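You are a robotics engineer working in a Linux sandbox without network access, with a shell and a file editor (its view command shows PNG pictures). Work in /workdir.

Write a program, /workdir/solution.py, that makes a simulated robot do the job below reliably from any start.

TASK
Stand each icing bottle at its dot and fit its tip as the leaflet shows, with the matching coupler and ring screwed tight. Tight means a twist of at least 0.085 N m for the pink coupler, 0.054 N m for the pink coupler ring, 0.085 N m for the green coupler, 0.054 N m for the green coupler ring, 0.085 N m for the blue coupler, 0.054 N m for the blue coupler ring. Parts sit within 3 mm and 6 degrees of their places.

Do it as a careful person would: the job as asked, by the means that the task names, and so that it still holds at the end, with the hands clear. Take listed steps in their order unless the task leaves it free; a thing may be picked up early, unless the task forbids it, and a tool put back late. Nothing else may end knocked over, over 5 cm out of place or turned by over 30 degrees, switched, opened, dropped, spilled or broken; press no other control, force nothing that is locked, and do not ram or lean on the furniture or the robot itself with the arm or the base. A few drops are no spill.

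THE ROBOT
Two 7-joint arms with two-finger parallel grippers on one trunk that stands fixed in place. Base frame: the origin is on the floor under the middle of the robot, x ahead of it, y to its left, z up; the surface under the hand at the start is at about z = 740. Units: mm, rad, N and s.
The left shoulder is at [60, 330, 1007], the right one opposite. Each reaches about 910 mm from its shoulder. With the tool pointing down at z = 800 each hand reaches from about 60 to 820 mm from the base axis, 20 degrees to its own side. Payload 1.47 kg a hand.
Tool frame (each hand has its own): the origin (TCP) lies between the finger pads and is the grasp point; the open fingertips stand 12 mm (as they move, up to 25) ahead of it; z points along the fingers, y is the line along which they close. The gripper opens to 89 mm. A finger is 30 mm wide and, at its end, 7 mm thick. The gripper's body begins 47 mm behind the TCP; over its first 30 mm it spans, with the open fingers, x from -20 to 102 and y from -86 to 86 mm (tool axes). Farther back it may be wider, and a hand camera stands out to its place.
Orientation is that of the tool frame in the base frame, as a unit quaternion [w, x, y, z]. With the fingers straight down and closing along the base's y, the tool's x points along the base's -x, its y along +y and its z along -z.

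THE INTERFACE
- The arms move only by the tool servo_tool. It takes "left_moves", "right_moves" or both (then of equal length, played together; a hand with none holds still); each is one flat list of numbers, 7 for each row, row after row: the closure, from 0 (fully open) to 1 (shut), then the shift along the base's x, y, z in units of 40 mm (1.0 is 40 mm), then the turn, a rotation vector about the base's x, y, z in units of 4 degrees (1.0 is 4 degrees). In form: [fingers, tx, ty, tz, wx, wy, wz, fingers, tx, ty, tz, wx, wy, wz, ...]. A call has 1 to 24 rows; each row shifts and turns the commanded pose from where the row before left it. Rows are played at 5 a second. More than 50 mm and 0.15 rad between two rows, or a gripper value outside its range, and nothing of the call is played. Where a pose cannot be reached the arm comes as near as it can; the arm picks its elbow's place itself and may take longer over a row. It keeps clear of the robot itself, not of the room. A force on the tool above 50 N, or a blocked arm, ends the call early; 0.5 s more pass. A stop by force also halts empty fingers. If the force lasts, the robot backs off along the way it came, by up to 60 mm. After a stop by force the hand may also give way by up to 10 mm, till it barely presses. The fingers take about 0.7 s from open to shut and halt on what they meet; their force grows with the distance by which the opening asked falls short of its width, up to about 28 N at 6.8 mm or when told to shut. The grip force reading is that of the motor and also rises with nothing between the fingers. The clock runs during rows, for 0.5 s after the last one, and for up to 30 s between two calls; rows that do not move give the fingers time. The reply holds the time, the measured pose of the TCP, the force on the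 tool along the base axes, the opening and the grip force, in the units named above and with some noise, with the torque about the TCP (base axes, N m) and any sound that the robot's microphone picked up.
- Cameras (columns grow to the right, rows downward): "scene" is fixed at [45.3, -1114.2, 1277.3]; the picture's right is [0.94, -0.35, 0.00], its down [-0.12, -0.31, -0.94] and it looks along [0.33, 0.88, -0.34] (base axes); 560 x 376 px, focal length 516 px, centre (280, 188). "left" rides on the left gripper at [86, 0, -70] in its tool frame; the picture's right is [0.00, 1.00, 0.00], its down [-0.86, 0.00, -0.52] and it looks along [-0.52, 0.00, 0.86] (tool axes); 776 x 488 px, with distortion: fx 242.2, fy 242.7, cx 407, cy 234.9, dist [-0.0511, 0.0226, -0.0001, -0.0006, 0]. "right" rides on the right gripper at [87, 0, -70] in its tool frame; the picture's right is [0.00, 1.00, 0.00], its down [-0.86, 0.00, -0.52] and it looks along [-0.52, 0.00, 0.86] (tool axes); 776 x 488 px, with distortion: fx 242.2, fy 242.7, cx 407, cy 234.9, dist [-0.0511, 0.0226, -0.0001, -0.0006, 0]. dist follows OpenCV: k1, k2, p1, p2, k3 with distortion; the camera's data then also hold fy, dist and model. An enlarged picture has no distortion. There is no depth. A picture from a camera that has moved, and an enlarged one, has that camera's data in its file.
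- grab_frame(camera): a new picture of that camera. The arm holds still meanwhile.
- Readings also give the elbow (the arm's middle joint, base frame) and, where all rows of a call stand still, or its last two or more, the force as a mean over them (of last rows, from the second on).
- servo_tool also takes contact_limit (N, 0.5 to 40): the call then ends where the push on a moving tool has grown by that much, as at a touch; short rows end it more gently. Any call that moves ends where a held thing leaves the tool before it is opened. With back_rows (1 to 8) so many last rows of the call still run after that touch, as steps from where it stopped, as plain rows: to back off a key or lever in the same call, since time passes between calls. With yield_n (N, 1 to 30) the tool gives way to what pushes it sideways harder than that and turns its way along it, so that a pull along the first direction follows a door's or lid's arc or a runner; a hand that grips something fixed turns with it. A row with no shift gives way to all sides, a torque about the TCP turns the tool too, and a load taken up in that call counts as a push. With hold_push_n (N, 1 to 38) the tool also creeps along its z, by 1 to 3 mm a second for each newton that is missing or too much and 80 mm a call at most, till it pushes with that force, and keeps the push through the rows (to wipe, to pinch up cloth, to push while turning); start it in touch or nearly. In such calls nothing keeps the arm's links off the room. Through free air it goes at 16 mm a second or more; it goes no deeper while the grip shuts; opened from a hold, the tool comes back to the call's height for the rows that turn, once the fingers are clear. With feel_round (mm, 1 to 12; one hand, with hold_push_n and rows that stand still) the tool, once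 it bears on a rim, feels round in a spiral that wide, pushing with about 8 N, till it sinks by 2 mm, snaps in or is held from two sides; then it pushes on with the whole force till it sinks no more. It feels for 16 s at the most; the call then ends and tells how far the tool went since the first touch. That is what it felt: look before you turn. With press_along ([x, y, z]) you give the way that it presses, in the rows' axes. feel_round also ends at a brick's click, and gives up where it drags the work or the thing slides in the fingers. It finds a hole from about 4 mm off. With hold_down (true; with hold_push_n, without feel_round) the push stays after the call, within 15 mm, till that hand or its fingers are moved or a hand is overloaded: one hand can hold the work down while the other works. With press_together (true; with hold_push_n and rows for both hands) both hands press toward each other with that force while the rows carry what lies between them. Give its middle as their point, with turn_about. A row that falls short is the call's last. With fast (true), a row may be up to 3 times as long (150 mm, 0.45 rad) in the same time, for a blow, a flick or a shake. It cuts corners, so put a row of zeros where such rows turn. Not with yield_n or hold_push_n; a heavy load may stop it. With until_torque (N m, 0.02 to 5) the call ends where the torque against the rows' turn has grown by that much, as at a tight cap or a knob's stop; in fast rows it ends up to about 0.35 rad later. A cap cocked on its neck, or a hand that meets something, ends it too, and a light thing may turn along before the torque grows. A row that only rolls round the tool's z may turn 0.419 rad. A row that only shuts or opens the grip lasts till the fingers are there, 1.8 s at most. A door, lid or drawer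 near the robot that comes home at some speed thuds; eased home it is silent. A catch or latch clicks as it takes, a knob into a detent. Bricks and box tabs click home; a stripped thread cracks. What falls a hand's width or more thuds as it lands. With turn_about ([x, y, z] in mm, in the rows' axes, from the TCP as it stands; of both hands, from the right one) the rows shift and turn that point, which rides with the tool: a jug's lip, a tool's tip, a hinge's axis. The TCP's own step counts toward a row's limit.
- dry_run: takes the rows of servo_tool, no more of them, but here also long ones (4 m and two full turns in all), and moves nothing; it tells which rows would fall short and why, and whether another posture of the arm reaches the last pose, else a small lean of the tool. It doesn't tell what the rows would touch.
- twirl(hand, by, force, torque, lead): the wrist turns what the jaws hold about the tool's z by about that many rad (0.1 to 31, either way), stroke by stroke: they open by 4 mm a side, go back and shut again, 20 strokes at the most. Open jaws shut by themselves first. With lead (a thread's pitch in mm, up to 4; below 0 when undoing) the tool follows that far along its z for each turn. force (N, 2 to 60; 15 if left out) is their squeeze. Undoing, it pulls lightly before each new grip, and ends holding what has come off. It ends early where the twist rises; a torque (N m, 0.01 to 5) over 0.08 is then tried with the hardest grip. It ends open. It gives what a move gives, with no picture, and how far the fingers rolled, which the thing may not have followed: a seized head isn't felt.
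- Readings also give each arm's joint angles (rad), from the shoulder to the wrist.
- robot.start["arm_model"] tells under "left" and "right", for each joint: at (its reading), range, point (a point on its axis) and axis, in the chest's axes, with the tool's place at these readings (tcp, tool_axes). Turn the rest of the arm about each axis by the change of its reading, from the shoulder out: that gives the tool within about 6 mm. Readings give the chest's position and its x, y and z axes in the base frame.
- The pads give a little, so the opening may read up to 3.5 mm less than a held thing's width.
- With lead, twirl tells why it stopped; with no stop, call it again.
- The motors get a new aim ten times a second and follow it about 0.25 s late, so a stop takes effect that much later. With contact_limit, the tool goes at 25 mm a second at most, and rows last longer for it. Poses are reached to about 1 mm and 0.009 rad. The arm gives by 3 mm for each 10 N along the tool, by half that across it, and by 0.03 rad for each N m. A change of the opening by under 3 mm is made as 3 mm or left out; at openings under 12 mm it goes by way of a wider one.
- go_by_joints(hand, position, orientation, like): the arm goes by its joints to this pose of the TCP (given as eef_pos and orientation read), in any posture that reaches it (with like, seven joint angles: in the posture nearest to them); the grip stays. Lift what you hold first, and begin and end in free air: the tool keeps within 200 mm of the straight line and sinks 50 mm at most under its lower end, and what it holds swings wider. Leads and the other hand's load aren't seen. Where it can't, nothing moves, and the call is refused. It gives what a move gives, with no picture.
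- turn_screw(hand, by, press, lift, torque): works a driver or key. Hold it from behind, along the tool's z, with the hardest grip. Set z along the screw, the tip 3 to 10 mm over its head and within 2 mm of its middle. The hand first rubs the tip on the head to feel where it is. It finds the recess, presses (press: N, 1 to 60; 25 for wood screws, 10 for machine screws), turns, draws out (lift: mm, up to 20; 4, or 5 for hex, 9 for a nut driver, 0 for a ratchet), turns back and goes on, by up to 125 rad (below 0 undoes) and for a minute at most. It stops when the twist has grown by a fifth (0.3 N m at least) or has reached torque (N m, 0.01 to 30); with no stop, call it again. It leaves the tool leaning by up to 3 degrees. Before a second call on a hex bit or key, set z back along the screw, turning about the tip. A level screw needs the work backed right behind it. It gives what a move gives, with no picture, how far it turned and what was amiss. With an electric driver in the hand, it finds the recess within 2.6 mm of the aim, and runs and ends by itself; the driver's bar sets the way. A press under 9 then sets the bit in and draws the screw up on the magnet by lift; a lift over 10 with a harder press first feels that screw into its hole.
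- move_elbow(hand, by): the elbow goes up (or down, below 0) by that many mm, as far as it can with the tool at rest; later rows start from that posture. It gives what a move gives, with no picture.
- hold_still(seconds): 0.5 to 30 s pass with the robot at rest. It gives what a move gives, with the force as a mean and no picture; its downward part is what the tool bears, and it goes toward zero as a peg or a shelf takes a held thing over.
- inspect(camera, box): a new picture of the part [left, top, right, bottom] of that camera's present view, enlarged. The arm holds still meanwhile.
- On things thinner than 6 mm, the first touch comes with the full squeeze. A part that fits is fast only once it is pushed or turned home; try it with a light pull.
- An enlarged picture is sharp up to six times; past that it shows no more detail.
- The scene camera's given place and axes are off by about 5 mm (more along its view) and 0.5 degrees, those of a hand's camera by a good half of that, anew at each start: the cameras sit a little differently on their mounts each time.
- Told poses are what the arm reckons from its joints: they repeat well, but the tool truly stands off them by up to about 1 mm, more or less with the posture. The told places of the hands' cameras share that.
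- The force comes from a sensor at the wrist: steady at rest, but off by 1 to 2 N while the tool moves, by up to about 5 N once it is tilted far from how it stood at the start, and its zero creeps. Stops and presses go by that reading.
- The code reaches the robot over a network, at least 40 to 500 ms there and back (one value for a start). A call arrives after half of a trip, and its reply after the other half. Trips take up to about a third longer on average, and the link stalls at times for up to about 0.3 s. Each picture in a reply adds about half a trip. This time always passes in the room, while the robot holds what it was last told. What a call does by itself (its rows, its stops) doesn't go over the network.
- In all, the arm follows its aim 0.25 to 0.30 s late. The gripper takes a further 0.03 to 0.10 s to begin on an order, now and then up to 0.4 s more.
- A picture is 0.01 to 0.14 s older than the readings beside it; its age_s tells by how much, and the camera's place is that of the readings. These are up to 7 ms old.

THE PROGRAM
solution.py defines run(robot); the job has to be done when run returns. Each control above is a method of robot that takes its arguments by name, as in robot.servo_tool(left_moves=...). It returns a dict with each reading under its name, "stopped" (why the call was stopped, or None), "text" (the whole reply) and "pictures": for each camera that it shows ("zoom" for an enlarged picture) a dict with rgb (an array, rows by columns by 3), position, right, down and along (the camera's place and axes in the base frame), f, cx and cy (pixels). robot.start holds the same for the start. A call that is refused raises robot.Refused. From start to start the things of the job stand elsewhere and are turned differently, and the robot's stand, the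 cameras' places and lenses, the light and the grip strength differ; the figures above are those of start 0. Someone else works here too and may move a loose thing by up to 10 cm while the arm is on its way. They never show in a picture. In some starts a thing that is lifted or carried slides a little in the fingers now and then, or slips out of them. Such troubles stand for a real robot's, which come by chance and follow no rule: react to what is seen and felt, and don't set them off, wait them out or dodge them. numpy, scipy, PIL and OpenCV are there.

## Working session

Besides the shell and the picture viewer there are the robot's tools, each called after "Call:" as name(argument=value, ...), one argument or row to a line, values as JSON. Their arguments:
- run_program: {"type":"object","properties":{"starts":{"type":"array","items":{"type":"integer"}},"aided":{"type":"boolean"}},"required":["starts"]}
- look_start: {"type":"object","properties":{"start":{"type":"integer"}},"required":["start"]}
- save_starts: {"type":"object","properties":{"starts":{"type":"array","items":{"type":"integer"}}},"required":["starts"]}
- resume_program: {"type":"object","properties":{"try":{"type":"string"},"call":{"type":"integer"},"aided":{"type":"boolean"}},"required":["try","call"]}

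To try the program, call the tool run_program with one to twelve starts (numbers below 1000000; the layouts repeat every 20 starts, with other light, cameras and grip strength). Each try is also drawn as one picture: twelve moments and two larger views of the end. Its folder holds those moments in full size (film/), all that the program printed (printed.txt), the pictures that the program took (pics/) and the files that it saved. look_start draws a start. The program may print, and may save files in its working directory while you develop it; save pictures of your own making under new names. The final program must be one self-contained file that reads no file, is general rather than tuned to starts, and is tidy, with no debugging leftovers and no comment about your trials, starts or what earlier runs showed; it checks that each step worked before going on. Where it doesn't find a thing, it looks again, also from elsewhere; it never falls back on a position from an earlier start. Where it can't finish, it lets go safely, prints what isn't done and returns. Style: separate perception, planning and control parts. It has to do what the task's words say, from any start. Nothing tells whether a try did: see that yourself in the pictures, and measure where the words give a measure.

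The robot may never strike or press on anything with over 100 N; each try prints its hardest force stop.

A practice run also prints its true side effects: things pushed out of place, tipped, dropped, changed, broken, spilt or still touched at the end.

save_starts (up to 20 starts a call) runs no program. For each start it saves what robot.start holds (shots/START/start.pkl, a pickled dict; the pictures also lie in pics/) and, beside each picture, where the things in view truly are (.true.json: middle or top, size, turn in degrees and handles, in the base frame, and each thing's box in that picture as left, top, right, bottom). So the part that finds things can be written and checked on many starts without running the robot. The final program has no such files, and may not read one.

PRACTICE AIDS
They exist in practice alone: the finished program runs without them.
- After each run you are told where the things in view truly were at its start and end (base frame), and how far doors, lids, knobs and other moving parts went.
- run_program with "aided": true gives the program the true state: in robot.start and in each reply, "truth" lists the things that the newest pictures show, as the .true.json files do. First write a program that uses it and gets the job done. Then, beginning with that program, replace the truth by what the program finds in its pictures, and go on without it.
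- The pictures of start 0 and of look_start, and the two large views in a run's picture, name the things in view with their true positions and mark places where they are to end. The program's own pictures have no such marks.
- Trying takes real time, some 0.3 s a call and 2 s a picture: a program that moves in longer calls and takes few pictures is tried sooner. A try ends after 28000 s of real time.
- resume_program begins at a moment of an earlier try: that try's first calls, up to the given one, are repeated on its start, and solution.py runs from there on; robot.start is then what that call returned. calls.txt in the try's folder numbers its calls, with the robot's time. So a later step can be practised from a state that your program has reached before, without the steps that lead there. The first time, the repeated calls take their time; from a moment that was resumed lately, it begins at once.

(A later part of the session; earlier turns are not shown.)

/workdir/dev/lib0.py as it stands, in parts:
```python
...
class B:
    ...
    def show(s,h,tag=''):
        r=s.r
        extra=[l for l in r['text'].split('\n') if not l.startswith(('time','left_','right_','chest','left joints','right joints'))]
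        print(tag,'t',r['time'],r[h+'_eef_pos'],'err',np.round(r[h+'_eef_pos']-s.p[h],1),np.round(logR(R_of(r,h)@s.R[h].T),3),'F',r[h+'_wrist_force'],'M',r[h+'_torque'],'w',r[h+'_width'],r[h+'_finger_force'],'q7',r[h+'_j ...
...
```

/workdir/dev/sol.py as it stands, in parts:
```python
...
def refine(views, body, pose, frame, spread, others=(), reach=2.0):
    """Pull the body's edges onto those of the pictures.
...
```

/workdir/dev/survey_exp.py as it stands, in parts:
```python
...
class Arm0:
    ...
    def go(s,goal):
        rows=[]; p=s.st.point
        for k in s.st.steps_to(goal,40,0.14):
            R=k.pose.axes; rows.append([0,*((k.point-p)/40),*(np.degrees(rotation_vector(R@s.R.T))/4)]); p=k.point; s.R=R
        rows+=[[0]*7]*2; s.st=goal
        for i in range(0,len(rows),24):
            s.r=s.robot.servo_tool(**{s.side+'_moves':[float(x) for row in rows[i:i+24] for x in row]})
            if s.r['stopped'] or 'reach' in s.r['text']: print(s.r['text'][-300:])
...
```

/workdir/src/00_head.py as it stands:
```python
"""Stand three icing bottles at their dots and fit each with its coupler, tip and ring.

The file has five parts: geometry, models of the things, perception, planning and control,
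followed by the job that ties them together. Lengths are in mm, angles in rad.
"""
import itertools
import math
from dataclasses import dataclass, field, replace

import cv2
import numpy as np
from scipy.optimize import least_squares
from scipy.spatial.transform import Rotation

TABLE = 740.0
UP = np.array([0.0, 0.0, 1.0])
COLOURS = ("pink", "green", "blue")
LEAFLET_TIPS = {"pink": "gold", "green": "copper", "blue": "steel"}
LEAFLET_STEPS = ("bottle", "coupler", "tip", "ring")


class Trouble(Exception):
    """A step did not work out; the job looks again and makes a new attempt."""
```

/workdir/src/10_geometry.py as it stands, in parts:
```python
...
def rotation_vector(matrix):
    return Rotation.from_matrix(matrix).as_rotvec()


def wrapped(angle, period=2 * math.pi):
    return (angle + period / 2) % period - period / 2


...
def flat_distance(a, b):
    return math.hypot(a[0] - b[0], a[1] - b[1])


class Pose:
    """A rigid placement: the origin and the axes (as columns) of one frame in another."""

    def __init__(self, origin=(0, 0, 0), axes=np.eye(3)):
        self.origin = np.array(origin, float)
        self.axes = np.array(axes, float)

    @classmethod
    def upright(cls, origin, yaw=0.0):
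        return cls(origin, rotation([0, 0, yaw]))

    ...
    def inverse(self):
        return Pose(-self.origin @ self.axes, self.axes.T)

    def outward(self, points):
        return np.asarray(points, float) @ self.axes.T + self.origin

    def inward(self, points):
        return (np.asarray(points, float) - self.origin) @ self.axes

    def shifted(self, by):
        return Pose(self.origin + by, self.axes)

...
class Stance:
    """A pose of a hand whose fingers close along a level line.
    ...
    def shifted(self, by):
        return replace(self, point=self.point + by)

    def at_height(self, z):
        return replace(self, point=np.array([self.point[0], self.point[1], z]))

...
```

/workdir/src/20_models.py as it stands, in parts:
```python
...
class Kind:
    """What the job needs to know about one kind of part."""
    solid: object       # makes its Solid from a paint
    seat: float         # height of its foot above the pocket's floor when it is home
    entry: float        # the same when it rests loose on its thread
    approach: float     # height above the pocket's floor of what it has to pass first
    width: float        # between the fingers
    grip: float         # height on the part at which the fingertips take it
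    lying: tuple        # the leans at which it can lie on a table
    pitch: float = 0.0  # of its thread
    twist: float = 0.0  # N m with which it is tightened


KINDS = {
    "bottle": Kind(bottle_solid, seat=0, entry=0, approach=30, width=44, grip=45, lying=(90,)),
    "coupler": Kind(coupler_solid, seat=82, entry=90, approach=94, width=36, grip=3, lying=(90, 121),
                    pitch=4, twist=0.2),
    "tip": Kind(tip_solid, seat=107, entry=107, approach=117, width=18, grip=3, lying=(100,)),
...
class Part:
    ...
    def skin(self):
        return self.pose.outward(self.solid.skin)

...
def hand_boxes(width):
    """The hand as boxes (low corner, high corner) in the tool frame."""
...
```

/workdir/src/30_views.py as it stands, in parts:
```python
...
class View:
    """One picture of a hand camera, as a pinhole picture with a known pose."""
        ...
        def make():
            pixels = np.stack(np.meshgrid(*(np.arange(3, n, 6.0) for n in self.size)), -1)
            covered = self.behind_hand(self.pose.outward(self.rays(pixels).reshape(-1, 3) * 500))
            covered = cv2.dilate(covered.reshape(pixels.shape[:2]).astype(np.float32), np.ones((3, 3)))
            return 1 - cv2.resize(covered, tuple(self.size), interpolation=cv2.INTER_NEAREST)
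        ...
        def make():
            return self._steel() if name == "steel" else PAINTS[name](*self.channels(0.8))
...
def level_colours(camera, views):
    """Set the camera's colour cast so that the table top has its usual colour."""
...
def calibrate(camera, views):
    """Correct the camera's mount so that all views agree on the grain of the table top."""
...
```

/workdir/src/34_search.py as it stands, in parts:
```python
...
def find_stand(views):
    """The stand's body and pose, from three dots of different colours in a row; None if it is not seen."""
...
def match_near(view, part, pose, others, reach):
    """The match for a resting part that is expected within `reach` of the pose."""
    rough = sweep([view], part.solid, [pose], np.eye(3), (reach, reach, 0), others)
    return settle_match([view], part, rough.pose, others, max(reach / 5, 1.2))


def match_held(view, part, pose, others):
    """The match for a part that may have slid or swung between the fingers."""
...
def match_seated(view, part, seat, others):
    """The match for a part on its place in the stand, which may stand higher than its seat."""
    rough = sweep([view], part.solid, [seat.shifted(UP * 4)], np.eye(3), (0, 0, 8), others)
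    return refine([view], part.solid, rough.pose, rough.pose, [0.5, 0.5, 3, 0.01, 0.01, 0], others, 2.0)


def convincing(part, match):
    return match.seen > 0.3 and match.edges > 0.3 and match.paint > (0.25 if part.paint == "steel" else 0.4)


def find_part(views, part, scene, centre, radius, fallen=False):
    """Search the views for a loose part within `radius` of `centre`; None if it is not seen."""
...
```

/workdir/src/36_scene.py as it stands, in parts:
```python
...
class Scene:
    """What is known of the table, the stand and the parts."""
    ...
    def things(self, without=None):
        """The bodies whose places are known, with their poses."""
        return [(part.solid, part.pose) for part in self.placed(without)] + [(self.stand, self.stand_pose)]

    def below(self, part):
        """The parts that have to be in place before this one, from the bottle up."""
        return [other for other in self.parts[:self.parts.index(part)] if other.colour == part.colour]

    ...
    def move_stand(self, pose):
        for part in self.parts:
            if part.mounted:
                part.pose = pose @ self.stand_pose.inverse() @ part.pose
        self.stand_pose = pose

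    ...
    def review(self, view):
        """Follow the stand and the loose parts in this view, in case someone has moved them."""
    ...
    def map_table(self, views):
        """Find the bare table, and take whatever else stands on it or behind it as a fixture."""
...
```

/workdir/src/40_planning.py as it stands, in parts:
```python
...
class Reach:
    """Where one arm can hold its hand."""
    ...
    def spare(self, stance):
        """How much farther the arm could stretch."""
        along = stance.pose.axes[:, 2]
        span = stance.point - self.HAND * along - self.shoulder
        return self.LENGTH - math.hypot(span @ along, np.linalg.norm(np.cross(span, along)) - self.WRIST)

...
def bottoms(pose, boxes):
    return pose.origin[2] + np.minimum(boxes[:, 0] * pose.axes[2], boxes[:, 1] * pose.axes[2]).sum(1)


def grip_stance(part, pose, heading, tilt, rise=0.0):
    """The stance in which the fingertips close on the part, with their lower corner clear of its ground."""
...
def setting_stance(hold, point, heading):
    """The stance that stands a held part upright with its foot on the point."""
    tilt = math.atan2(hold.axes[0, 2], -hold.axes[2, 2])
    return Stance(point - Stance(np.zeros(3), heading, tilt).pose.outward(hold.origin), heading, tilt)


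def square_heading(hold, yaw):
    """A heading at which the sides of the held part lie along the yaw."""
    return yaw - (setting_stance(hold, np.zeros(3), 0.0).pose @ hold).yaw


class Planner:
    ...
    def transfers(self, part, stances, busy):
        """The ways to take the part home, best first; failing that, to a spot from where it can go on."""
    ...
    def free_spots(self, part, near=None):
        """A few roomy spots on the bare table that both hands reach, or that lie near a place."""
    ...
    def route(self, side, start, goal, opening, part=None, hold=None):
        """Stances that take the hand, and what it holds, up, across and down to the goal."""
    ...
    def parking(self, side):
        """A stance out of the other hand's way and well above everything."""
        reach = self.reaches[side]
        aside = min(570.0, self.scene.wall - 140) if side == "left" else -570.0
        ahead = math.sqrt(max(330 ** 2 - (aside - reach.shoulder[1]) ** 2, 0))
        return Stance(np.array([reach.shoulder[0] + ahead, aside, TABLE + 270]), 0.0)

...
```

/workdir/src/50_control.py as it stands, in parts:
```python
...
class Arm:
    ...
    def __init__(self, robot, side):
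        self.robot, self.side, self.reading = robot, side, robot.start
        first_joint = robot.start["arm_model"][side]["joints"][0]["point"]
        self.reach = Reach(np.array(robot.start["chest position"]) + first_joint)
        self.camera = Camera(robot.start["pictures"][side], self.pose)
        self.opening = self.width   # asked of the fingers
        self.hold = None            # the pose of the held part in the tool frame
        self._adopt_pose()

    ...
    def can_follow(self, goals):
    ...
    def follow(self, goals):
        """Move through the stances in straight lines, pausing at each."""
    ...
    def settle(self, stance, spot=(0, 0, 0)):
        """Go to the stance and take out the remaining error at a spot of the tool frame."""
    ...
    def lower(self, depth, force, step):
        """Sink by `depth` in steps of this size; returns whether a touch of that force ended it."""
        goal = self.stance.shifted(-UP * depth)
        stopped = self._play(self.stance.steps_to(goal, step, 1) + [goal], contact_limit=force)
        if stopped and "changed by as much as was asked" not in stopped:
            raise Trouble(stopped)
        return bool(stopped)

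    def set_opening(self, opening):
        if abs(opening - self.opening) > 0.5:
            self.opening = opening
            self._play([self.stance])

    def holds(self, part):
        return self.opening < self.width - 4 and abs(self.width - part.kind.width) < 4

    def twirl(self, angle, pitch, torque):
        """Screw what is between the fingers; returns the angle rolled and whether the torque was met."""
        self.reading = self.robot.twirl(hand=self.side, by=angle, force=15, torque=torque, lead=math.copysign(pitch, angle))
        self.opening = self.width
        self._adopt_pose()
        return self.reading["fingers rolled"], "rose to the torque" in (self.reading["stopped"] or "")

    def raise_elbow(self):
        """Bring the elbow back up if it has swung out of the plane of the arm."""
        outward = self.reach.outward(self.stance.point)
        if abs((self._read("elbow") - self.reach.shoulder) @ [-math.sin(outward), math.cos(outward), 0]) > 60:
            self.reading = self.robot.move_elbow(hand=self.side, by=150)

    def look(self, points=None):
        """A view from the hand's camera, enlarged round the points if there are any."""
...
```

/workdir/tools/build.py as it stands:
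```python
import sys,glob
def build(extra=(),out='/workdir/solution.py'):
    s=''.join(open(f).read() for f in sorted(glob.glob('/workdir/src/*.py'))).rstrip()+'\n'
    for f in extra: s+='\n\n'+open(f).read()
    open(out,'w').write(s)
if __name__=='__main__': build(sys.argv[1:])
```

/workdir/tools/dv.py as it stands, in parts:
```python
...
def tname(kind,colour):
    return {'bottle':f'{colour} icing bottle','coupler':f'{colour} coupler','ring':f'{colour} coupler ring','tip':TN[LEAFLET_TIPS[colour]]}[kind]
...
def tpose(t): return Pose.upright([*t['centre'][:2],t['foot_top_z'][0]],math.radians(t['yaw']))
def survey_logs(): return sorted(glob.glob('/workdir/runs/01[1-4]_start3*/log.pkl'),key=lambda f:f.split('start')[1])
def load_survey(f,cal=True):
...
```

```bash
cd /workdir; sed -i 's/robot.start\["arm_model"\]\[side\]\["joints"\]\[0\]\["point"\]/robot.start["arm_model"][side]["point"][0]/' src/50_control.py
sed -i 's/^from scipy.spatial.transform import Rotation/from scipy.spatial import cKDTree\nfrom scipy.spatial.transform import Rotation/; s/import dataclass, field, replace/import dataclass, replace/' src/00_head.py
cat > src/60_job.py <<'EOF'


# ======================================================================================
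# The job
# ======================================================================================

class Job:
    ATTEMPTS = 7

    def __init__(self, robot):
        self.arms = {side: Arm(robot, side) for side in ("right", "left")}
        self.arm = self.arms["right"]   # the one at work; the other is parked
        self.scene = Scene()
        self.planner = Planner(self.scene, {side: arm.reach for side, arm in self.arms.items()})

    # ---- getting about ----

    def travel(self, goal, part=None):
        arm = self.arm
        opening = part.kind.width if part else arm.width
        arm.follow(self.planner.route(arm.side, arm.stance, goal, opening, part, arm.hold))

    def park(self):
        self.travel(self.planner.parking(self.arm.side))
        self.arm.raise_elbow()

    def use(self, side):
        if side != self.arm.side:
            self.park()
            self.arm = self.arms[side]
        return self.arm

    # ---- looking ----

    def survey(self):
        """Look over the table with both hands, calibrate their cameras and find everything."""
        views, scene = [], self.scene
        for side, arm in self.arms.items():
            self.arm, own = arm, []
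            lookouts = list(self.planner.lookouts(side))
            for stance in lookouts if lookouts[0].heading * arm.stance.heading > 0 else lookouts[::-1]:
                arm.follow([stance])
                arm.raise_elbow()
                own.append(arm.look())
            level_colours(arm.camera, own)
            calibrate(arm.camera, own)
            views += own
            if side == "right":
                arm.follow([self.planner.parking(side)])
                arm.raise_elbow()
        found = find_stand(views)
        if not found:
            raise Trouble("the stand is not to be seen")
        scene.stand, scene.stand_pose = found
        for part in scene.parts:
            match = find_part(views, part, scene, scene.stand_pose.origin, 560)
            part.pose = match.pose if match else None
        scene.map_table(views)

    def examine(self, part):
        """Look closely at a resting part; returns whether it is where it was thought to be."""
        view = self.arm.look(margin_round(part.skin, 12))
        match = match_near(view, part, part.pose, self.scene.things(without=part), 8)
        if convincing(part, match):
            part.pose = match.pose
        return convincing(part, match)

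    def height_over_seat(self, part):
        """Look at the part's place in the stand: how far above its seat it is, or None if it is not there."""
        seat = self.scene.seat(part)
        view = self.arm.look(margin_round(seat.outward(part.solid.skin), 12))
        match = match_seated(view, part, seat, self.scene.things(without=part))
        if not convincing(part, match):
            return None
        part.pose = match.pose
        return match.pose.origin[2] - seat.origin[2]

    def search(self, part):
        """Look for a part from above its last place, and then from everywhere."""
        scene = self.scene
        last = scene.stand_pose.origin if part.pose is None else part.middle
        for side, stance, radius in self.planner.search_stances(last, self.arm.side):
            try:
                self.use(side)
                self.travel(stance)
            except Trouble:
                continue
            view = self.arm.look()
            scene.review(view)
            match = find_part([view], part, scene, last, radius, fallen=True)
            if match:
                part.pose, part.lost = match.pose, False
                return
        raise Trouble("it is not to be seen")

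    # ---- taking ----

    def choose(self, part):
        """The best transfer that the arm confirms it can make."""
        stances = {side: arm.stance for side, arm in self.arms.items()}
        for plan in itertools.islice(self.planner.transfers(part, stances, self.arm.side), 12):
            arm = self.use(plan.side)
            over = plan.setting.shifted(UP * (plan.berth.lead_in + Planner.HOVER))
            if arm.can_follow([plan.grasp.shifted(UP * 100), plan.grasp, plan.grasp.shifted(UP * 100), over, plan.setting]):
                return plan
        raise Trouble("neither hand can take it")

    def approach(self, part):
        """Hover over the part until a close look bears out the plan for taking it."""
        plan = self.choose(part)
        for _ in range(4):
            self.arm.opening = plan.opening
            self.travel(plan.grasp.shifted(UP * (part.solid.height - part.kind.grip + 35)))
            self.scene.review(self.arm.look())
            if not self.examine(part):
                part.lost = True
                raise Trouble("it is not where it was")
            former, plan = plan, self.choose(part)
            if (plan.side == former.side and np.linalg.norm(plan.grasp.point - former.grasp.point) < 15
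                    and abs(plan.grasp.heading - former.grasp.heading) < 0.6 and plan.grasp.tilt == former.grasp.tilt):
                return plan
        raise Trouble("it does not keep its place")

    def take(self, part, plan):
        arm = self.arm
        arm.opening = plan.opening
        clear = part.skin[:, 2].max() - bottoms(plan.grasp.pose, hand_boxes(plan.opening)).min() + 8
        arm.follow([plan.grasp.at_height(arm.stance.height), plan.grasp.shifted(UP * clear)])
        if arm.lower(clear - 3, 6, 5):
            raise Trouble("the fingers met something on the way down")
        arm.settle(plan.grasp)
        arm.set_opening(0)
        if not arm.holds(part) or not self.examine(part):
            raise Trouble("the fingers did not close on it")
        arm.hold = arm.pose.inverse() @ part.pose
        if abs(arm.hold.origin[0] - plan.grasp.pose.inward(part.pose.origin)[0]) > 6:
            raise Trouble("the grip is off its middle")

    # ---- setting down ----

    def sight(self, part, berth):
        """Measure the held part and its berth in one picture; returns the berth as seen."""
        arm, scene = self.arm, self.scene
        base = scene.below(part)[-1] if berth.home and scene.below(part) else None
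        part.pose = arm.pose @ arm.hold
        target = margin_round(berth.point[None] + UP * berth.lead_in, 25 if base else 70)
        view = arm.look(np.concatenate([margin_round(part.skin, 8), target, target - UP * 20]))
        match = match_held(view, part, part.pose, scene.things(without=part))
        if not convincing(part, match):
            raise Trouble("it does not look right between the fingers")
        part.pose, arm.hold = match.pose, view.hand.inverse() @ match.pose
        if base:
            match = match_near(view, base, base.pose, scene.things(without=base), 4)
            if not convincing(base, match):
                raise Trouble(f"the {base.name} is not in its place")
            return replace(berth, point=np.array([*match.pose.origin[:2], berth.point[2]]))
        if berth.home:
            pose = scene.stand_pose
            match = refine([view], scene.stand, pose, Pose(berth.point), [2, 2, 0, 0, 0, 0.02], scene.things()[:-1], 3)
            if match.edges < 0.35:
                raise Trouble("the stand is not in its place")
            scene.move_stand(match.pose)
            return scene.berth(part)
        return berth

    def put(self, part, berth, setting):
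        """Carry the held part to the berth, ease it in and let go."""
        arm = self.arm
        over = UP * (berth.lead_in + Planner.HOVER)
        self.travel(setting.shifted(over), part)
        for attempt in range(4):
            seen = self.sight(part, berth)
            heading = setting.heading
            if seen.yaw is not None:
                heading += wrapped(square_heading(arm.hold, seen.yaw) - heading, math.pi / 2)
            setting = setting_stance(arm.hold, seen.point, heading)
            arm.follow([setting.shifted(over)])
            arm.settle(setting.shifted(UP * (berth.lead_in + 4)), arm.hold.origin)
            touched = False
            if berth.lead_in > 15:
                touched = arm.lower(berth.lead_in - 2, part.kind.touch, 4)
            if not touched:
                touched = arm.lower((arm.pose @ arm.hold).origin[2] - seen.point[2] + 4, part.kind.touch, 1.5)
            part.pose = arm.pose @ arm.hold
            if not arm.holds(part):
                raise Trouble("it left the fingers")
            if part.pose.origin[2] - seen.point[2] < 2.2:
                part.pose = Pose.upright(seen.point, part.pose.yaw)
                part.mounted = berth.home
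                self.let_go(part)
                return
            arm.follow([arm.stance.at_height(setting.height + over[2])])
        raise Trouble("it will not go in")

    def let_go(self, part):
        self.arm.set_opening(part.kind.width + 12)
        self.arm.hold = None

    def withdraw(self, part):
        """Rise until the fingertips are well above the part."""
        arm = self.arm
        lowest = bottoms(arm.stance.pose, hand_boxes(arm.width)).min()
        arm.follow([arm.stance.shifted(UP * max(part.skin[:, 2].max() + 15 - lowest, 0))])

    # ---- screwing ----

    def tighten(self, part):
        """Screw a part that sits on its thread down until the wrist feels the twist."""
        arm, kind = self.arm, part.kind
        side, stance = self.planner.twirling(part, arm.side, arm.stance)
        if side != arm.side or np.linalg.norm(stance.point - arm.stance.point) > 8 or abs(arm.stance.tilt) > 0.15:
            self.withdraw(part)
            arm = self.use(side)
            arm.opening = kind.width + 16
            self.travel(stance.shifted(UP * 60))
            if not self.examine(part):
                raise Trouble("it is not on its thread")
            stance = grip_stance(part, part.pose, stance.heading, 0.0, 2)
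            arm.follow([stance.shifted(UP * 60), stance.shifted(UP * 40)])
            if arm.lower(37, 6, 5):
                raise Trouble("the fingers met something on the way down")
        arm.settle(stance)
        for _ in range(2):
            _, tight = arm.twirl(19, kind.pitch, kind.twist)
            if tight:
                return
        raise Trouble("its thread does not take")

    # ---- the steps ----

    def advance(self, part):
        """Bring the part one stage nearer to being done."""
        if not part.mounted:
            if part.pose is None or part.lost:
                self.search(part)
            plan = self.approach(part)
            self.take(part, plan)
            self.put(part, plan.berth, plan.setting)
        if part.mounted and part.kind.pitch:
            self.tighten(part)
        self.withdraw(part)
        if part.mounted:
            height = self.height_over_seat(part)
            if height is None:
                part.mounted, part.lost = False, True
                raise Trouble("it did not stay in its place")
            if height > 3:
                part.mounted = False
                raise Trouble("it stands too high")
            part.done = True

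    def recover(self, part):
        """After trouble, get the hand empty and clear."""
        arm = self.arm
        if arm.hold is not None and arm.holds(part):
            for berth in self.planner.free_spots(part, near=arm.stance.point):
                effort, setting = self.planner.setting(arm.side, part, arm.hold, berth, arm.stance)
                if effort < math.inf:
                    self.put(part, berth, setting)
                    break
        elif arm.hold is not None:
            part.pose, part.lost, arm.hold = arm.pose @ arm.hold, True, None
        if arm.opening < part.kind.width:
            self.let_go(part)
        if part.pose is not None:
            self.withdraw(part)

    def next_part(self):
        return next((part for part in self.scene.parts if not part.done and part.attempts < self.ATTEMPTS
                     and all(other.done for other in self.scene.below(part))), None)

    def run(self):
        self.survey()
        while part := self.next_part():
            part.attempts += 1
            try:
                self.advance(part)
            except Trouble as trouble:
                print(f"{part.name}: {trouble}")
                try:
                    self.recover(part)
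                except Trouble as trouble:
                    print(f"{part.name}: {trouble}")
        self.park()


def run(robot):
    job = Job(robot)
    try:
        job.run()
    except Trouble as trouble:
        print(f"Stopped: {trouble}")
    undone = [part.name for part in job.scene.parts if not part.done]
    print("Not done: " + ", ".join(undone) if undone else "All three bottles are fitted.")
EOF
cat >> src/40_planning.py <<'EOF'

    def search_stances(self, place, busy):
        """Sides, stances and radii from which to look for something that was last seen at the place."""
        sides = sorted(self.reaches, key=lambda side: flat_distance(place, self.reaches[side].shoulder) - 150 * (side == busy))
        reach = self.reaches[sides[0]]
        span = (place - reach.shoulder) * [1, 1, 0]
        point = reach.shoulder + span * np.clip((np.linalg.norm(span) - 60) / np.linalg.norm(span), 0, 600 / np.linalg.norm(span))
        for roll, height, radius in ((0, 220, 220), (1.6, 250, 300), (-1.6, 250, 400)):
            yield sides[0], Stance(np.array([point[0], point[1], TABLE + height]), reach.outward(point) + roll), radius
        for side in sides:
            for stance in self.lookouts(side):
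                yield side, stance, 560

    def twirling(self, part, side, present):
        """The side and the upright stance for screwing the part down; the hand at work if it reaches well."""
        stances = {side: grip_stance(part, part.pose, present.heading, 0.0, 2)}
        for other, reach in self.reaches.items():
            stances.setdefault(other, grip_stance(part, part.pose, reach.outward(part.middle), 0.0, 2))
        best = max(stances, key=lambda s: min(self.reaches[s].spare(stances[s].shifted(UP * 60)), 12) + (s == side))
        return best, stances[best]
EOF
python - <<'EOF'
s=open('/workdir/src/20_models.py').read()
s=s.replace('''    lying: tuple        # the leans at which it can lie on a table
''','''    lying: tuple        # the leans at which it can lie on a table
    touch: float = 3.0  # N with which it is set down
''').replace("lying=(90,)),","lying=(90,), touch=8),").replace('''lying=(90, 121),
                    pitch''','''lying=(90, 121),
                    touch=4, pitch''')
open('/workdir/src/20_models.py','w').write(s)
s=open('/workdir/src/10_geometry.py').read()
s=s.replace('''class Pose:''','''def margin_round(points, margin):
    """The points with a margin on all four sides."""
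    return np.concatenate([points + [x, y, 0] for x in (-margin, margin) for y in (-margin, margin)])


class Pose:''',1)
open('/workdir/src/10_geometry.py','w').write(s)
EOF
cat > dev/rec.py <<'EOF'
# ---- development recorder ----
import pickle as _pk, time as _tm, traceback as _tb, builtins as _bi
_LOG=[]; _EP=[]; _T={}; _ST=dict(n=0,t=0.0,pics=0); _DETAIL=open('detail.txt','w')
_TN={'gold':'gold star tip','copper':'copper leaf tip','steel':'steel round tip'}
def _tname(p): return {'bottle':f'{p.colour} icing bottle','coupler':f'{p.colour} coupler','ring':f'{p.colour} coupler ring','tip':_TN.get(p.paint)}[p.step]
def _d(*a): _bi.print(f"[{_ST['n']} {_ST['t']:.0f}s]",*a,file=_DETAIL,flush=True)
def print(*a): _bi.print(f"[{_ST['n']}]",*[str(x)[:150] for x in a]); _d('PRINT',*a)
np.set_printoptions(suppress=True,precision=1,linewidth=200)
class _Rec:
    def __init__(s,robot):
        s._r=robot; s.start=robot.start; s.Refused=robot.Refused
        for t in robot.start.get('truth') or []: _T[t['name']]=t
    def __getattr__(s,name):
        def call(**k):
            try: r=getattr(s._r,name)(**k)
            except s.Refused as e:
                _LOG.append((name,k,str(e))); _d('REFUSED',name,e); raise
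            _ST['n']+=1; _ST['t']=r.get('time',_ST['t'])
            for t in r.get('truth') or []: _T[t['name']]=dict(t,call=_ST['n'])
            e={a:b for a,b in r.items() if a!='pictures'}; e['pictures']={}
            for c,p in (r.get('pictures') or {}).items():
                p['index']=_ST['pics']; _ST['pics']+=1
                e['pictures'][c]={a:b for a,b in p.items() if a!='rgb'}
            _LOG.append((name,k,e))
            if r.get('stopped') and 'as much as was asked' not in r['stopped'] and name!='twirl': _d('STOP',name,r['stopped'])
            if name=='dry_run' and 'every row is in reach' not in r['text']: _d('DRY',r['text'][:300].replace('\n',' '))
            if name=='twirl': h=k['hand']; _d('twirl',k['by'],r['fingers rolled'],r.get('strokes'),r['stopped'],r[h+'_eef_pos'],r[h+'_wrist_force'],r[h+'_torque'])
            if k.get('contact_limit') and r.get('stopped'):
                h='left' if 'left_moves' in k else 'right'; _d('touch',r[h+'_eef_pos'],r[h+'_wrist_force'])
            extra=[l for l in r['text'].split('\n') if 'sound' in l or 'heard' in l]
            if extra: _d('SOUND',extra)
            return r
        return call
_vi=View.__init__
def _vinit(s,picture,camera,width): _vi(s,picture,camera,width); s.index=picture.get('index'); s.width=width
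View.__init__=_vinit
def _pp(p): return (p.origin,p.axes)
def _watch(name):
    f=globals()[name]
    def g(view,part,pose,others,*a):
        m=f(view,part,pose,others,*a); t=_T.get(_tname(part)); err=''
        if t and t.get('call')==_ST['n']:
            mid=m.pose.outward(UP*part.solid.height/2); err=f"err {view.hand.axes.T@(mid-t['centre'])} tilt {t['tilt']}"
        else: t=None
        if view.focal[0]>250:
            _d(name,part.name,f'pic {view.index} e{m.edges:.2f} p{m.paint:.2f} s{m.seen:.2f} moved',view.hand.axes.T@(m.pose.origin-pose.origin),np.degrees(view.hand.axes.T@rotation_vector(m.pose.axes@pose.axes.T)),err)
        names={id(p.solid):(p.step,p.colour) for p in _ST['job'].scene.parts}
        _EP.append(dict(f=name,pic=view.index,width=view.width,side=_ST['job'].arm.side,part=(part.step,part.colour),pose=_pp(pose),others=[(names.get(id(b)),_pp(p)) for b,p in others],args=a,result=_pp(m.pose),score=(m.edges,m.paint,m.seen),truth=t,call=_ST['n']))
        return m
    globals()[name]=g
for _n in ('match_near','match_held','match_seated'): _watch(_n)
def _trace(name,show):
    f=getattr(Job,name)
    def g(s,*a,**k):
        _ST['job']=s; t0=_tm.process_time(); r=f(s,*a,**k); _d(name,show(s,r,*a),f'cpu {_tm.process_time()-t0:.1f}'); return r
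    setattr(Job,name,g)
def _st(s): return f'{s.point} h{math.degrees(s.heading):.0f} t{math.degrees(s.tilt):.0f}'
_trace('choose',lambda s,r,p:f'{p.name} {r.side} {_st(r.grasp)} o{r.opening} -> {_st(r.setting)} home={r.berth.home} c{r.cost:.1f}')
_trace('survey',lambda s,r:' '.join(f"{p.name}:"+('MISSING' if p.pose is None else (f"{flat_distance(p.middle,_T[_tname(p)]['centre']):.0f}" if _tname(p) in _T else 'ok')) for p in s.scene.parts))
_trace('search',lambda s,r,p:f"{p.name} {p.middle} lean {math.degrees(p.pose.lean):.0f} truth {_T.get(_tname(p))}")
_trace('advance',lambda s,r,p:f'{p.name} done={p.done}')
_run=run
def run(robot):
    try: _run(_Rec(robot))
    except Exception:
        _bi.print(_tb.format_exc()[-900:]); _d(_tb.format_exc())
    j=_ST.get('job'); _bi.print(f"calls {_ST['n']} time {_ST['t']:.0f}")
    cams={s:(_pp(a.camera.correction),a.camera.cast) for s,a in j.arms.items()}
    start={a:b for a,b in robot.start.items() if a!='pictures'}; start['pictures']={c:dict(p) for c,p in robot.start['pictures'].items()}
    _pk.dump(dict(start=start,log=_LOG,episodes=_EP,cams=cams,colours=list(j.scene.stand.places) if j.scene.stand else None),open('log.pkl','wb'))
EOF
cat > dev/t9.py <<'EOF'
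import sys; sys.path.insert(0,'/workdir/tools')
from dv import *
def st(s): return f'h{math.degrees(s.heading):.0f}t{math.degrees(s.tilt):.0f}'
for f in survey_logs()[int(sys.argv[1])::2]:
    S,cams,V,T=load_survey(f); out=[]; A=V['left']+V['right']; t0=time.time()
    sc=Scene(); sc.stand,sc.stand_pose=find_stand(A)
    for p in sc.parts:
        m=find_part(A,p,sc,sc.stand_pose.origin,560); tp=tpose(T[tname(p.step,p.colour)])
        if m is None: out.append(p.name+' MISSING'); p.pose=tp; continue
        d=flat_distance(m.pose.origin,tp.origin); p.pose=m.pose if d<3 else tp
        if d>3 or m.paint<.6: out.append(f"{p.name} {d:.0f}:{m.edges*100:.0f},{m.paint*100:.0f}")
    sc.map_table(A); t1=time.time()
    R={s:Reach(np.array(S['chest position'])+S['arm_model'][s]['point'][0]) for s in cams}
    P=Planner(sc,R); stances={s:P.parking(s) for s in R}; busy='left'
    for p in sc.parts:
        plan=next(P.transfers(p,stances,busy),None)
        if not plan: out.append(p.name+' NOPLAN'); continue
        busy=plan.side; hold=plan.grasp.pose.inverse()@p.pose
        try:
            r0=P.route(busy,stances[busy],plan.grasp.shifted(UP*70),plan.opening)
            r=P.route(busy,plan.grasp,plan.setting.shifted(UP*(plan.berth.lead_in+22)),p.kind.width,p,hold)
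        except Trouble as e: out.append('NOROUTE'); 
        stances[busy]=plan.setting.shifted(UP*50)
        p.pose=sc.seat(p); p.mounted=True
        tw=P.twirling(p,busy,plan.setting)[0] if p.kind.pitch else busy
        out.append(f"{busy[0]}{math.degrees(plan.grasp.tilt):.0f}{'' if plan.berth.home else 'RELAY'}{'' if tw==busy else '>'}{'^' if len(r)>3 else ''}{'n' if plan.opening-p.kind.width<15 else ''}:{plan.cost:.0f}")
    print(f[-11:-8],' '.join(out),round(t1-t0,1),round(time.time()-t1,1),flush=True)
EOF
python dev/t9.py 0 > /tmp/a.txt 2>&1 & sleep 3; python dev/t9.py 1 > /tmp/b.txt 2>&1; wait; cat /tmp/a.txt /tmp/b.txt
```

```text
300 green bottle 4:62,86 steel tip 0:49,59 l0:10 l0:11 l0:11 l0:12 l0:12 l0:12 r0:15 r0:14 r0:14 r0:14 r0:14 r0:14 12.2 3.8
302 pink bottle 4:62,72 gold tip 4:61,82 l30:24 l30:19 l15:15 r0:14 r0:12 r15:15 r0:14 r0:16 r0:15 r0:14 r0^:14 r0:17 10.6 3.2
304 pink bottle 4:69,92 green bottle 3:62,78 l0:12 l0:11 l0:11 l0:14 l0:12 l0:12 r0:15 r0:17 r0:15 r0:14 r0^:14 r0^:15 11.8 4.1
306 l0:11 l0:10 r0:12 r0:12 r0:12 l0:14 r0:14 r0:14 r0:14 r0:14 r0:14 r0:16 12.1 3.9
308 gold tip 5:43,69 copper tip 4:42,80 l0:10 l0:11 r0:11 r0:12 r0^:12 r0:12 r0:14 r0:13 r0:15 r0^:14 r0:14 r0:15 11.9 3.8
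310 gold tip 3:43,78 l0:10 l0:10 l0:11 l0:12 l0^:12 l0:12 r0:14 r0^:14 r0:14 r0^:14 r0^:14 r0:13 11.1 4.2
312 l15:14 l0:10 l0:13 l0:12 l0:12 l0:13 r0:16 r0:14 r0:15 r0:14 r0:14 r0:15 11.1 2.9
314 l0:12 l0:12 r0:13 r0:12 r0:12 r0:13 r0:14 r0:16 r0:15 r0:14 r0:14 r0:14 11.1 3.2
316 l0:11 l0:12 l0:11 l0:12 l0:12 l0:12 r0:16 r0:15 r0:15 r0:14 r0:14 r15:17 10.7 3.4
318 gold tip 3:49,91 copper tip 3:57,70 l0:10 l0:12 l0:13 l0:15 r0:14 l0:15 r0:15 r0:14 r0:14 r0:15 r0^:14 r30:19 10.7 4.3
301 l0:10 l0:10 r0:12 r0:12 r0:13 r0:13 r0:13 r0:14 r0:15 r0:14 r0:14 r0:14 12.8 3.6
303 gold tip 4:55,84 l0:10 l0:11 r0:14 r0:13 r0^:13 l15>:17 r0:16 r0^:14 r0:15 r0:15 r0^:14 r30:19 11.6 4.0
305 green bottle 4:70,88 steel tip 1:43,57 l0:13 l15:16 l0:12 l0:13 l0^:13 l0^:13 r0:17 r0:17 r0:14 r0:15 r0:14 r0:14 11.3 3.2
307 l0:10 l0:11 l0:10 l0:13 l0:12 l0:12 r0:15 r0:13 r0:16 r0:14 r0:14 r0:13 11.3 3.8
309 gold tip 3:48,84 l0:11 l0:11 r0:11 r0:12 r0:12 r0:12 r0:14 r0:14 r0:13 r0:14 r0:14 r0:14 12.0 3.5
311 l0:10 l0:11 l0:10 l0:12 l0:13 l0:12 r0:14 r0:14 r0:14 r0:14 r0:14 r0:14 11.2 3.8
313 l0:10 l0:10 l0:10 l0:12 l0:12 l0:12 r0:14 r0:15 r0:14 r0:14 r0:14 r0:15 11.6 3.7
315 l0:11 l0:10 l0:11 l0:12 l0:12 l0:12 r0:16 r0^:14 r30:21 l0:15 l0:15 l0:14 11.2 4.1
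317 gold tip 5:51,89 l0:13 l0:11 r0:12 r0:12 r0:12 r0^:12 r0:14 r0^:15 r0:14 r0:14 r0:14 r0:14 11.0 3.5
319 green bottle 4:60,89 steel tip 1:46,52 l0:12 l0:11 l0:11 l0:13 l0:13 l0:12 r0:15 r0:17 r15:17 r0:14 r0:15 l0:16 11.2 3.3
```

```bash
cd /workdir; python tools/build.py dev/rec.py; python -c "import ast;ast.parse(open('solution.py').read())"
```

```text
(no output)
```

Call:
run_program(
  starts=[0],
  aided=true,
)

```text
start 0: the program ran to its end; ended at 1313 s after 856 calls; force stops 0; side effects: none; picture: runs/015_start0/film.png
truly, at the start (base frame, mm): icing bottle stand middle [465.0, 36.0, 758.0], turned -171.0 degrees; pink icing bottle middle [444.0, 271.0, 787.0], turned 48.0 degrees; gold star tip middle [539.0, -212.0, 757.0], turned 66.0 degrees; green icing bottle middle [502.0, 526.0, 787.0], turned 127.0 degrees; copper leaf tip middle [574.0, -85.0, 757.0], turned 49.0 degrees; blue icing bottle middle [583.0, 301.0, 787.0], turned 54.0 degrees; steel round tip middle [665.0, -212.0, 757.0], turned -40.0 degrees; pink coupler middle [471.0, 351.0, 757.0], turned -120.0 degrees; pink coupler ring middle [504.0, -145.0, 746.0], turned -36.0 degrees; green coupler middle [400.0, 350.0, 757.0], turned 53.0 degrees; green coupler ring middle [481.0, -365.0, 746.0], turned -165.0 degrees; blue coupler middle [306.0, 414.0, 757.0], turned 109.0 degrees; blue coupler ring middle [394.0, -121.0, 746.0], turned -103.0 degrees; icing bottle leaflet middle [768.0, 108.0, 873.0], turned -89.0 degrees
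truly, at the end (base frame, mm): icing bottle stand middle [465.0, 36.0, 758.0], turned -171.0 degrees; pink icing bottle middle [550.0, 39.0, 793.0], turned 9.0 degrees; gold star tip middle [539.0, -212.0, 757.0], turned 66.0 degrees; green icing bottle middle [466.0, 26.0, 793.0], turned 97.0 degrees; copper leaf tip middle [492.0, -31.0, 748.0], turned 143.0 degrees; blue icing bottle middle [383.0, 13.0, 793.0], turned 99.0 degrees; steel round tip middle [665.0, -212.0, 757.0], turned -40.0 degrees; pink coupler middle [549.0, 201.0, 757.0], turned -139.0 degrees; pink coupler ring middle [504.0, -145.0, 746.0], turned -36.0 degrees; green coupler middle [466.0, 26.0, 846.0], turned 41.0 degrees; green coupler ring middle [481.0, -365.0, 746.0], turned -165.0 degrees; blue coupler middle [349.0, 171.0, 757.0], turned 122.0 degrees; blue coupler ring middle [394.0, -121.0, 746.0], turned -103.0 degrees; letter a type middle [382.0, -635.0, 749.0], turned -5.0 degrees; letter o type middle [452.0, -625.0, 749.0], turned -70.0 degrees; cookie stamp holder middle [487.0, -875.0, 754.0], turned -90.0 degrees
[134] pink coupler: it will not go in
[189] pink coupler: it will not go in
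[238] pink coupler: it will not go in
[284] pink coupler: it will not go in
[334] pink coupler: it will not go in
[381] pink coupler: it will not go in
[432] pink coupler: it will not go in
[507] blue coupler: it will not go in
[560] blue coupler: it will not go in
[610] blue coupler: it will not go in
[654] blue coupler: it will not go in
[705] blue coupler: it will not go in
[756] blue coupler: it will not go in
[808] blue coupler: it will not go in
[844] copper tip: it did not stay in its place
[852] copper tip: it is not where it was
[854] copper tip: neither hand can take it
[854] copper tip: neither hand can take it
[854] copper tip: neither hand can take it
[854] copper tip: neither hand can take it
[854] copper tip: neither hand can take it
[856] Not done: pink coupler, blue coupler, gold tip, copper tip, steel tip, pink ring, green ring, blue ring
calls 856 time 1313
```

```bash
cd /workdir; ls runs/015_start0 ; ls runs/015_start0/pics | wc -l; cut -c1-210 runs/015_start0/detail.txt | sed -n 1,62p
```

```text
calls.txt
detail.txt
film
film.png
log.pkl
pics
printed.txt
solution.py
314
[27 48s] survey pink bottle:1 green bottle:3 blue bottle:0 pink coupler:1 green coupler:1 blue coupler:2 gold tip:3 copper tip:1 steel tip:1 pink ring:1 green ring:2 blue ring:1 cpu 17.5
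[28 48s] choose pink bottle left [442.7 271.4 808.4] h48 t0 o62 -> [549.6  39.  814.4] h9 t0 home=True c10.6 cpu 0.1
[31 65s] match_near pink bottle pic 13 e0.55 p0.86 s0.90 moved [ 0.1 -0.2  0. ] [-0.   0.   0.3] err [-0.5 -1.4  0. ] tilt 0
[32 65s] choose pink bottle left [442.6 271.6 808.4] h47 t0 o62 -> [549.6  39.  814.4] h9 t0 home=True c10.1 cpu 0.1
[38 76s] match_near pink bottle pic 14 e0.44 p0.85 s0.93 moved [-0.4 -1.   0. ] [-0.   0.   0.4] err [-0.9 -0.9  0. ] tilt 0
[40 81s] match_held pink bottle pic 15 e0.57 p0.84 s0.93 moved [-1.3 -0.  -0.3] [-0.1 -0.5  0. ] err [-1.7 -0.3 -0.3] tilt 0
[45 91s] touch [549.2, 39.1, 815.0] [-0.1, 0.4, 0.1]
[48 94s] match_seated pink bottle pic 16 e0.62 p1.00 s0.78 moved [-1.9 -0.3  0.1] [-0.2 -0.7  0. ] err [-2.2 -0.7  0.1] tilt 0
[48 94s] advance pink bottle done=True cpu 1.2
[49 94s] choose green bottle left [499.9 528.2 808.4] h35 t0 o62 -> [465.1  25.9 814.4] h9 t0 home=True c10.1 cpu 0.0
[52 99s] match_near green bottle pic 18 e0.54 p0.79 s0.90 moved [-0.4  2.  -0. ] [-0.  -0.  -1.3] err [-0.9 -1.   0. ] tilt 0
[53 99s] choose green bottle left [500.7 526.3 808.4] h37 t0 o62 -> [465.1  25.9 814.4] h9 t0 home=True c9.9 cpu 0.0
[61 113s] match_near green bottle pic 19 e0.43 p0.79 s0.93 moved [-1.4 -0.7  0. ] [0.  0.  0.4] err [-2.8 -0.9  0. ] tilt 0
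[63 119s] match_held green bottle pic 20 e0.49 p0.87 s0.92 moved [-0.3  1.   0.7] [-0.6  0.6 -0.4] err [-2.9 -0.3  1. ] tilt 0
[69 130s] touch [464.6, 25.7, 814.7] [0.5, 0.6, 0.2]
[72 134s] match_seated green bottle pic 21 e0.32 p0.96 s0.78 moved [-0.  -0.8 -1.1] [ 0.1  0.8 -0. ] err [-1.6 -0.4 -1.1] tilt 0
[72 134s] advance green bottle done=True cpu 1.1
[73 134s] choose blue bottle left [582.5 300.9 808.4] h-36 t0 o62 -> [381.1  12.4 814.4] h9 t0 home=True c10.5 cpu 0.1
[76 138s] match_near blue bottle pic 23 e0.60 p0.79 s0.91 moved [-1.   0.2  0. ] [ 0.  -0.   0.2] err [-1.3  0.5  0. ] tilt 0
[77 138s] choose blue bottle left [581.6 301.3 808.4] h-36 t0 o62 -> [381.1  12.4 814.4] h9 t0 home=True c10.2 cpu 0.0
[85 152s] match_near blue bottle pic 24 e0.54 p0.77 s0.92 moved [-0.3  0.1  0. ] [0.  0.  0.5] err [-2.2 -0.2  0. ] tilt 0
[87 157s] match_held blue bottle pic 25 e0.49 p0.88 s0.93 moved [-0.6 -0.2  1.4] [0.  1.2 0.2] err [-3.8  0.1  2. ] tilt 0
[94 170s] touch [381.7, 13.2, 814.8] [-0.1, 0.1, 0.2]
[97 173s] match_seated blue bottle pic 26 e0.62 p0.99 s0.77 moved [-1.8 -0.5  0.9] [-0.1 -0.5  0. ] err [-2.  -0.6  1. ] tilt 0
[97 173s] advance blue bottle done=True cpu 1.0
[98 173s] choose pink coupler left [470.1 351.1 767.2] h3 t0 o54 -> [549.3  39.3 863.2] h-1 t0 home=True c11.7 cpu 0.2
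[101 178s] match_near pink coupler pic 28 e0.51 p0.98 s0.87 moved [0.1 0.  0. ] [0. 0. 0.] err [-0.8 -0.2 -0.5] tilt 0
[102 178s] choose pink coupler left [470.2 351.1 767.2] h3 t0 o54 -> [549.3  39.3 863.2] h-1 t0 home=True c11.7 cpu 0.2
[107 186s] match_near pink coupler pic 29 e0.48 p0.92 s0.88 moved [-0.3 -0.4  0. ] [0. 0. 0.] err [-1.1 -0.6  0.5] tilt 0
[109 191s] match_held pink coupler pic 30 e0.64 p0.90 s0.87 moved [ 1.3  0.  -0.7] [-0.1  0.1  0. ] err [-0.2 -0.2 -1.1] tilt 0
[109 191s] match_near pink bottle pic 30 e0.44 p0.95 s0.52 moved [-0.5  0.5 -0. ] [-0.  -0.  -0.4] err [-2.6  0.   0.2] tilt 0
[115 200s] touch [544.0, 38.5, 867.8] [0.6, 0.3, 0.1]
[117 202s] match_held pink coupler pic 31 e0.57 p0.91 s0.86 moved [-1.8 -0.4 -0.3] [ 0.1 -1.1 -0. ] err [ 0.4 -0.1 -1.3] tilt 0
[117 202s] match_near pink bottle pic 31 e0.49 p0.99 s0.57 moved [-0.4  0.4  0. ] [-0.   0.  -0.5] err [-2.5 -0.1  0.2] tilt 0
[120 207s] touch [543.3, 39.3, 867.3] [0.2, 0.6, 0.2]
[122 208s] match_held pink coupler pic 32 e0.47 p0.94 s0.87 moved [-2.  -0.3  0.4] [ 0. -1. -0.] err [ 0.2  0.4 -1.1] tilt 1
[122 208s] match_near pink bottle pic 32 e0.48 p0.99 s0.56 moved [-0.2  0.4 -0. ] [ 0.   0.  -0.4] err [-2.3 -0.1  0.1] tilt 0
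[125 214s] touch [543.0, 39.3, 867.1] [-0.1, 0.2, 0.0]
[127 215s] match_held pink coupler pic 33 e0.59 p0.91 s0.87 moved [-2.  -0.4 -0.1] [ 0.   2.2 -0. ] err [ 0.6 -0.1 -1.5] tilt 2
[127 215s] match_near pink bottle pic 33 e0.49 p0.98 s0.57 moved [-0.2  0.3 -0. ] [ 0.  -0.  -0.4] err [-2.4 -0.2  0.1] tilt 0
[133 225s] touch [544.0, 39.6, 867.8] [-0.2, 0.6, 0.5]
[134 226s] PRINT pink coupler: it will not go in
[136 229s] match_held pink coupler pic 34 e0.60 p0.90 s0.86 moved [-2.2 -0.3  0.5] [ 0.1 -0.9 -0. ] err [-0.3  0.2 -0.5] tilt 0
[142 239s] touch [547.3, 201.5, 767.5] [0.2, 0.7, -0.3]
[145 242s] choose pink coupler left [550.  200.  767.2] h-15 t0 o54 -> [549.3  39.3 863.2] h-16 t0 home=True c11.8 cpu 0.2
[148 244s] match_near pink coupler pic 36 e0.52 p0.99 s0.86 moved [-2.6 -0.7 -0. ] [0. 0. 0.] err [-1.4 -0.  -0.5] tilt 0
[149 244s] choose pink coupler left [547.6 201.4 767.2] h-15 t0 o54 -> [549.3  39.3 863.2] h-16 t0 home=True c11.7 cpu 0.2
[157 257s] match_near pink coupler pic 37 e0.49 p0.91 s0.87 moved [-1.  -0.8 -0. ] [0. 0. 0.] err [-2.1  0.1  0.5] tilt 0
[159 261s] match_held pink coupler pic 38 e0.62 p0.91 s0.87 moved [ 2.   0.  -1.1] [-0.1  0.3  0. ] err [-0.4 -0.2 -0.7] tilt 0
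[159 261s] match_near pink bottle pic 38 e0.51 p0.94 s0.64 moved [-0.5 -0.1 -0. ] [-0.   0.   0.5] err [-2.6  0.   0.1] tilt 0
[165 271s] touch [545.7, 39.7, 867.0] [0.3, 0.6, -0.2]
[167 272s] match_held pink coupler pic 39 e0.61 p0.89 s0.87 moved [-1.5 -0.2 -0.6] [-0.1  0.5  0. ] err [-0.2  0.1 -1.1] tilt 0
[167 272s] match_near pink bottle pic 39 e0.52 p0.95 s0.62 moved [-0.4 -0.1 -0. ] [-0.   0.   0.5] err [-2.6 -0.   0.1] tilt 0
[173 282s] touch [545.8, 39.7, 867.2] [0.3, 0.7, 0.2]
[175 283s] match_held pink coupler pic 40 e0.63 p0.91 s0.87 moved [-1.9 -0.3  0.2] [ 0.1 -0.  -0. ] err [-0.2 -0.  -1.2] tilt 0
[175 283s] match_near pink bottle pic 40 e0.52 p0.97 s0.62 moved [-0.2  0.   0. ] [0.  0.  0.5] err [-2.4  0.1  0.2] tilt 0
[180 292s] touch [545.7, 39.8, 866.9] [0.2, 0.6, -0.2]
[182 293s] match_held pink coupler pic 41 e0.62 p0.90 s0.87 moved [-1.7 -0.3  0.3] [ 0.1  1.2 -0. ] err [-0.2 -0.4 -1.7] tilt 1
[182 293s] match_near pink bottle pic 41 e0.53 p0.97 s0.63 moved [-0.3 -0.   0. ] [0.  0.  0.5] err [-2.5  0.1  0.2] tilt 0
[188 303s] touch [546.1, 39.8, 867.0] [0.4, 0.4, -0.7]
[189 304s] PRINT pink coupler: it will not go in
[191 307s] match_held pink coupler pic 42 e0.68 p0.89 s0.88 moved [-2.3 -0.1 -0.1] [0.2 1.2 0. ] err [-0.4  0.5 -1. ] tilt 1
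```

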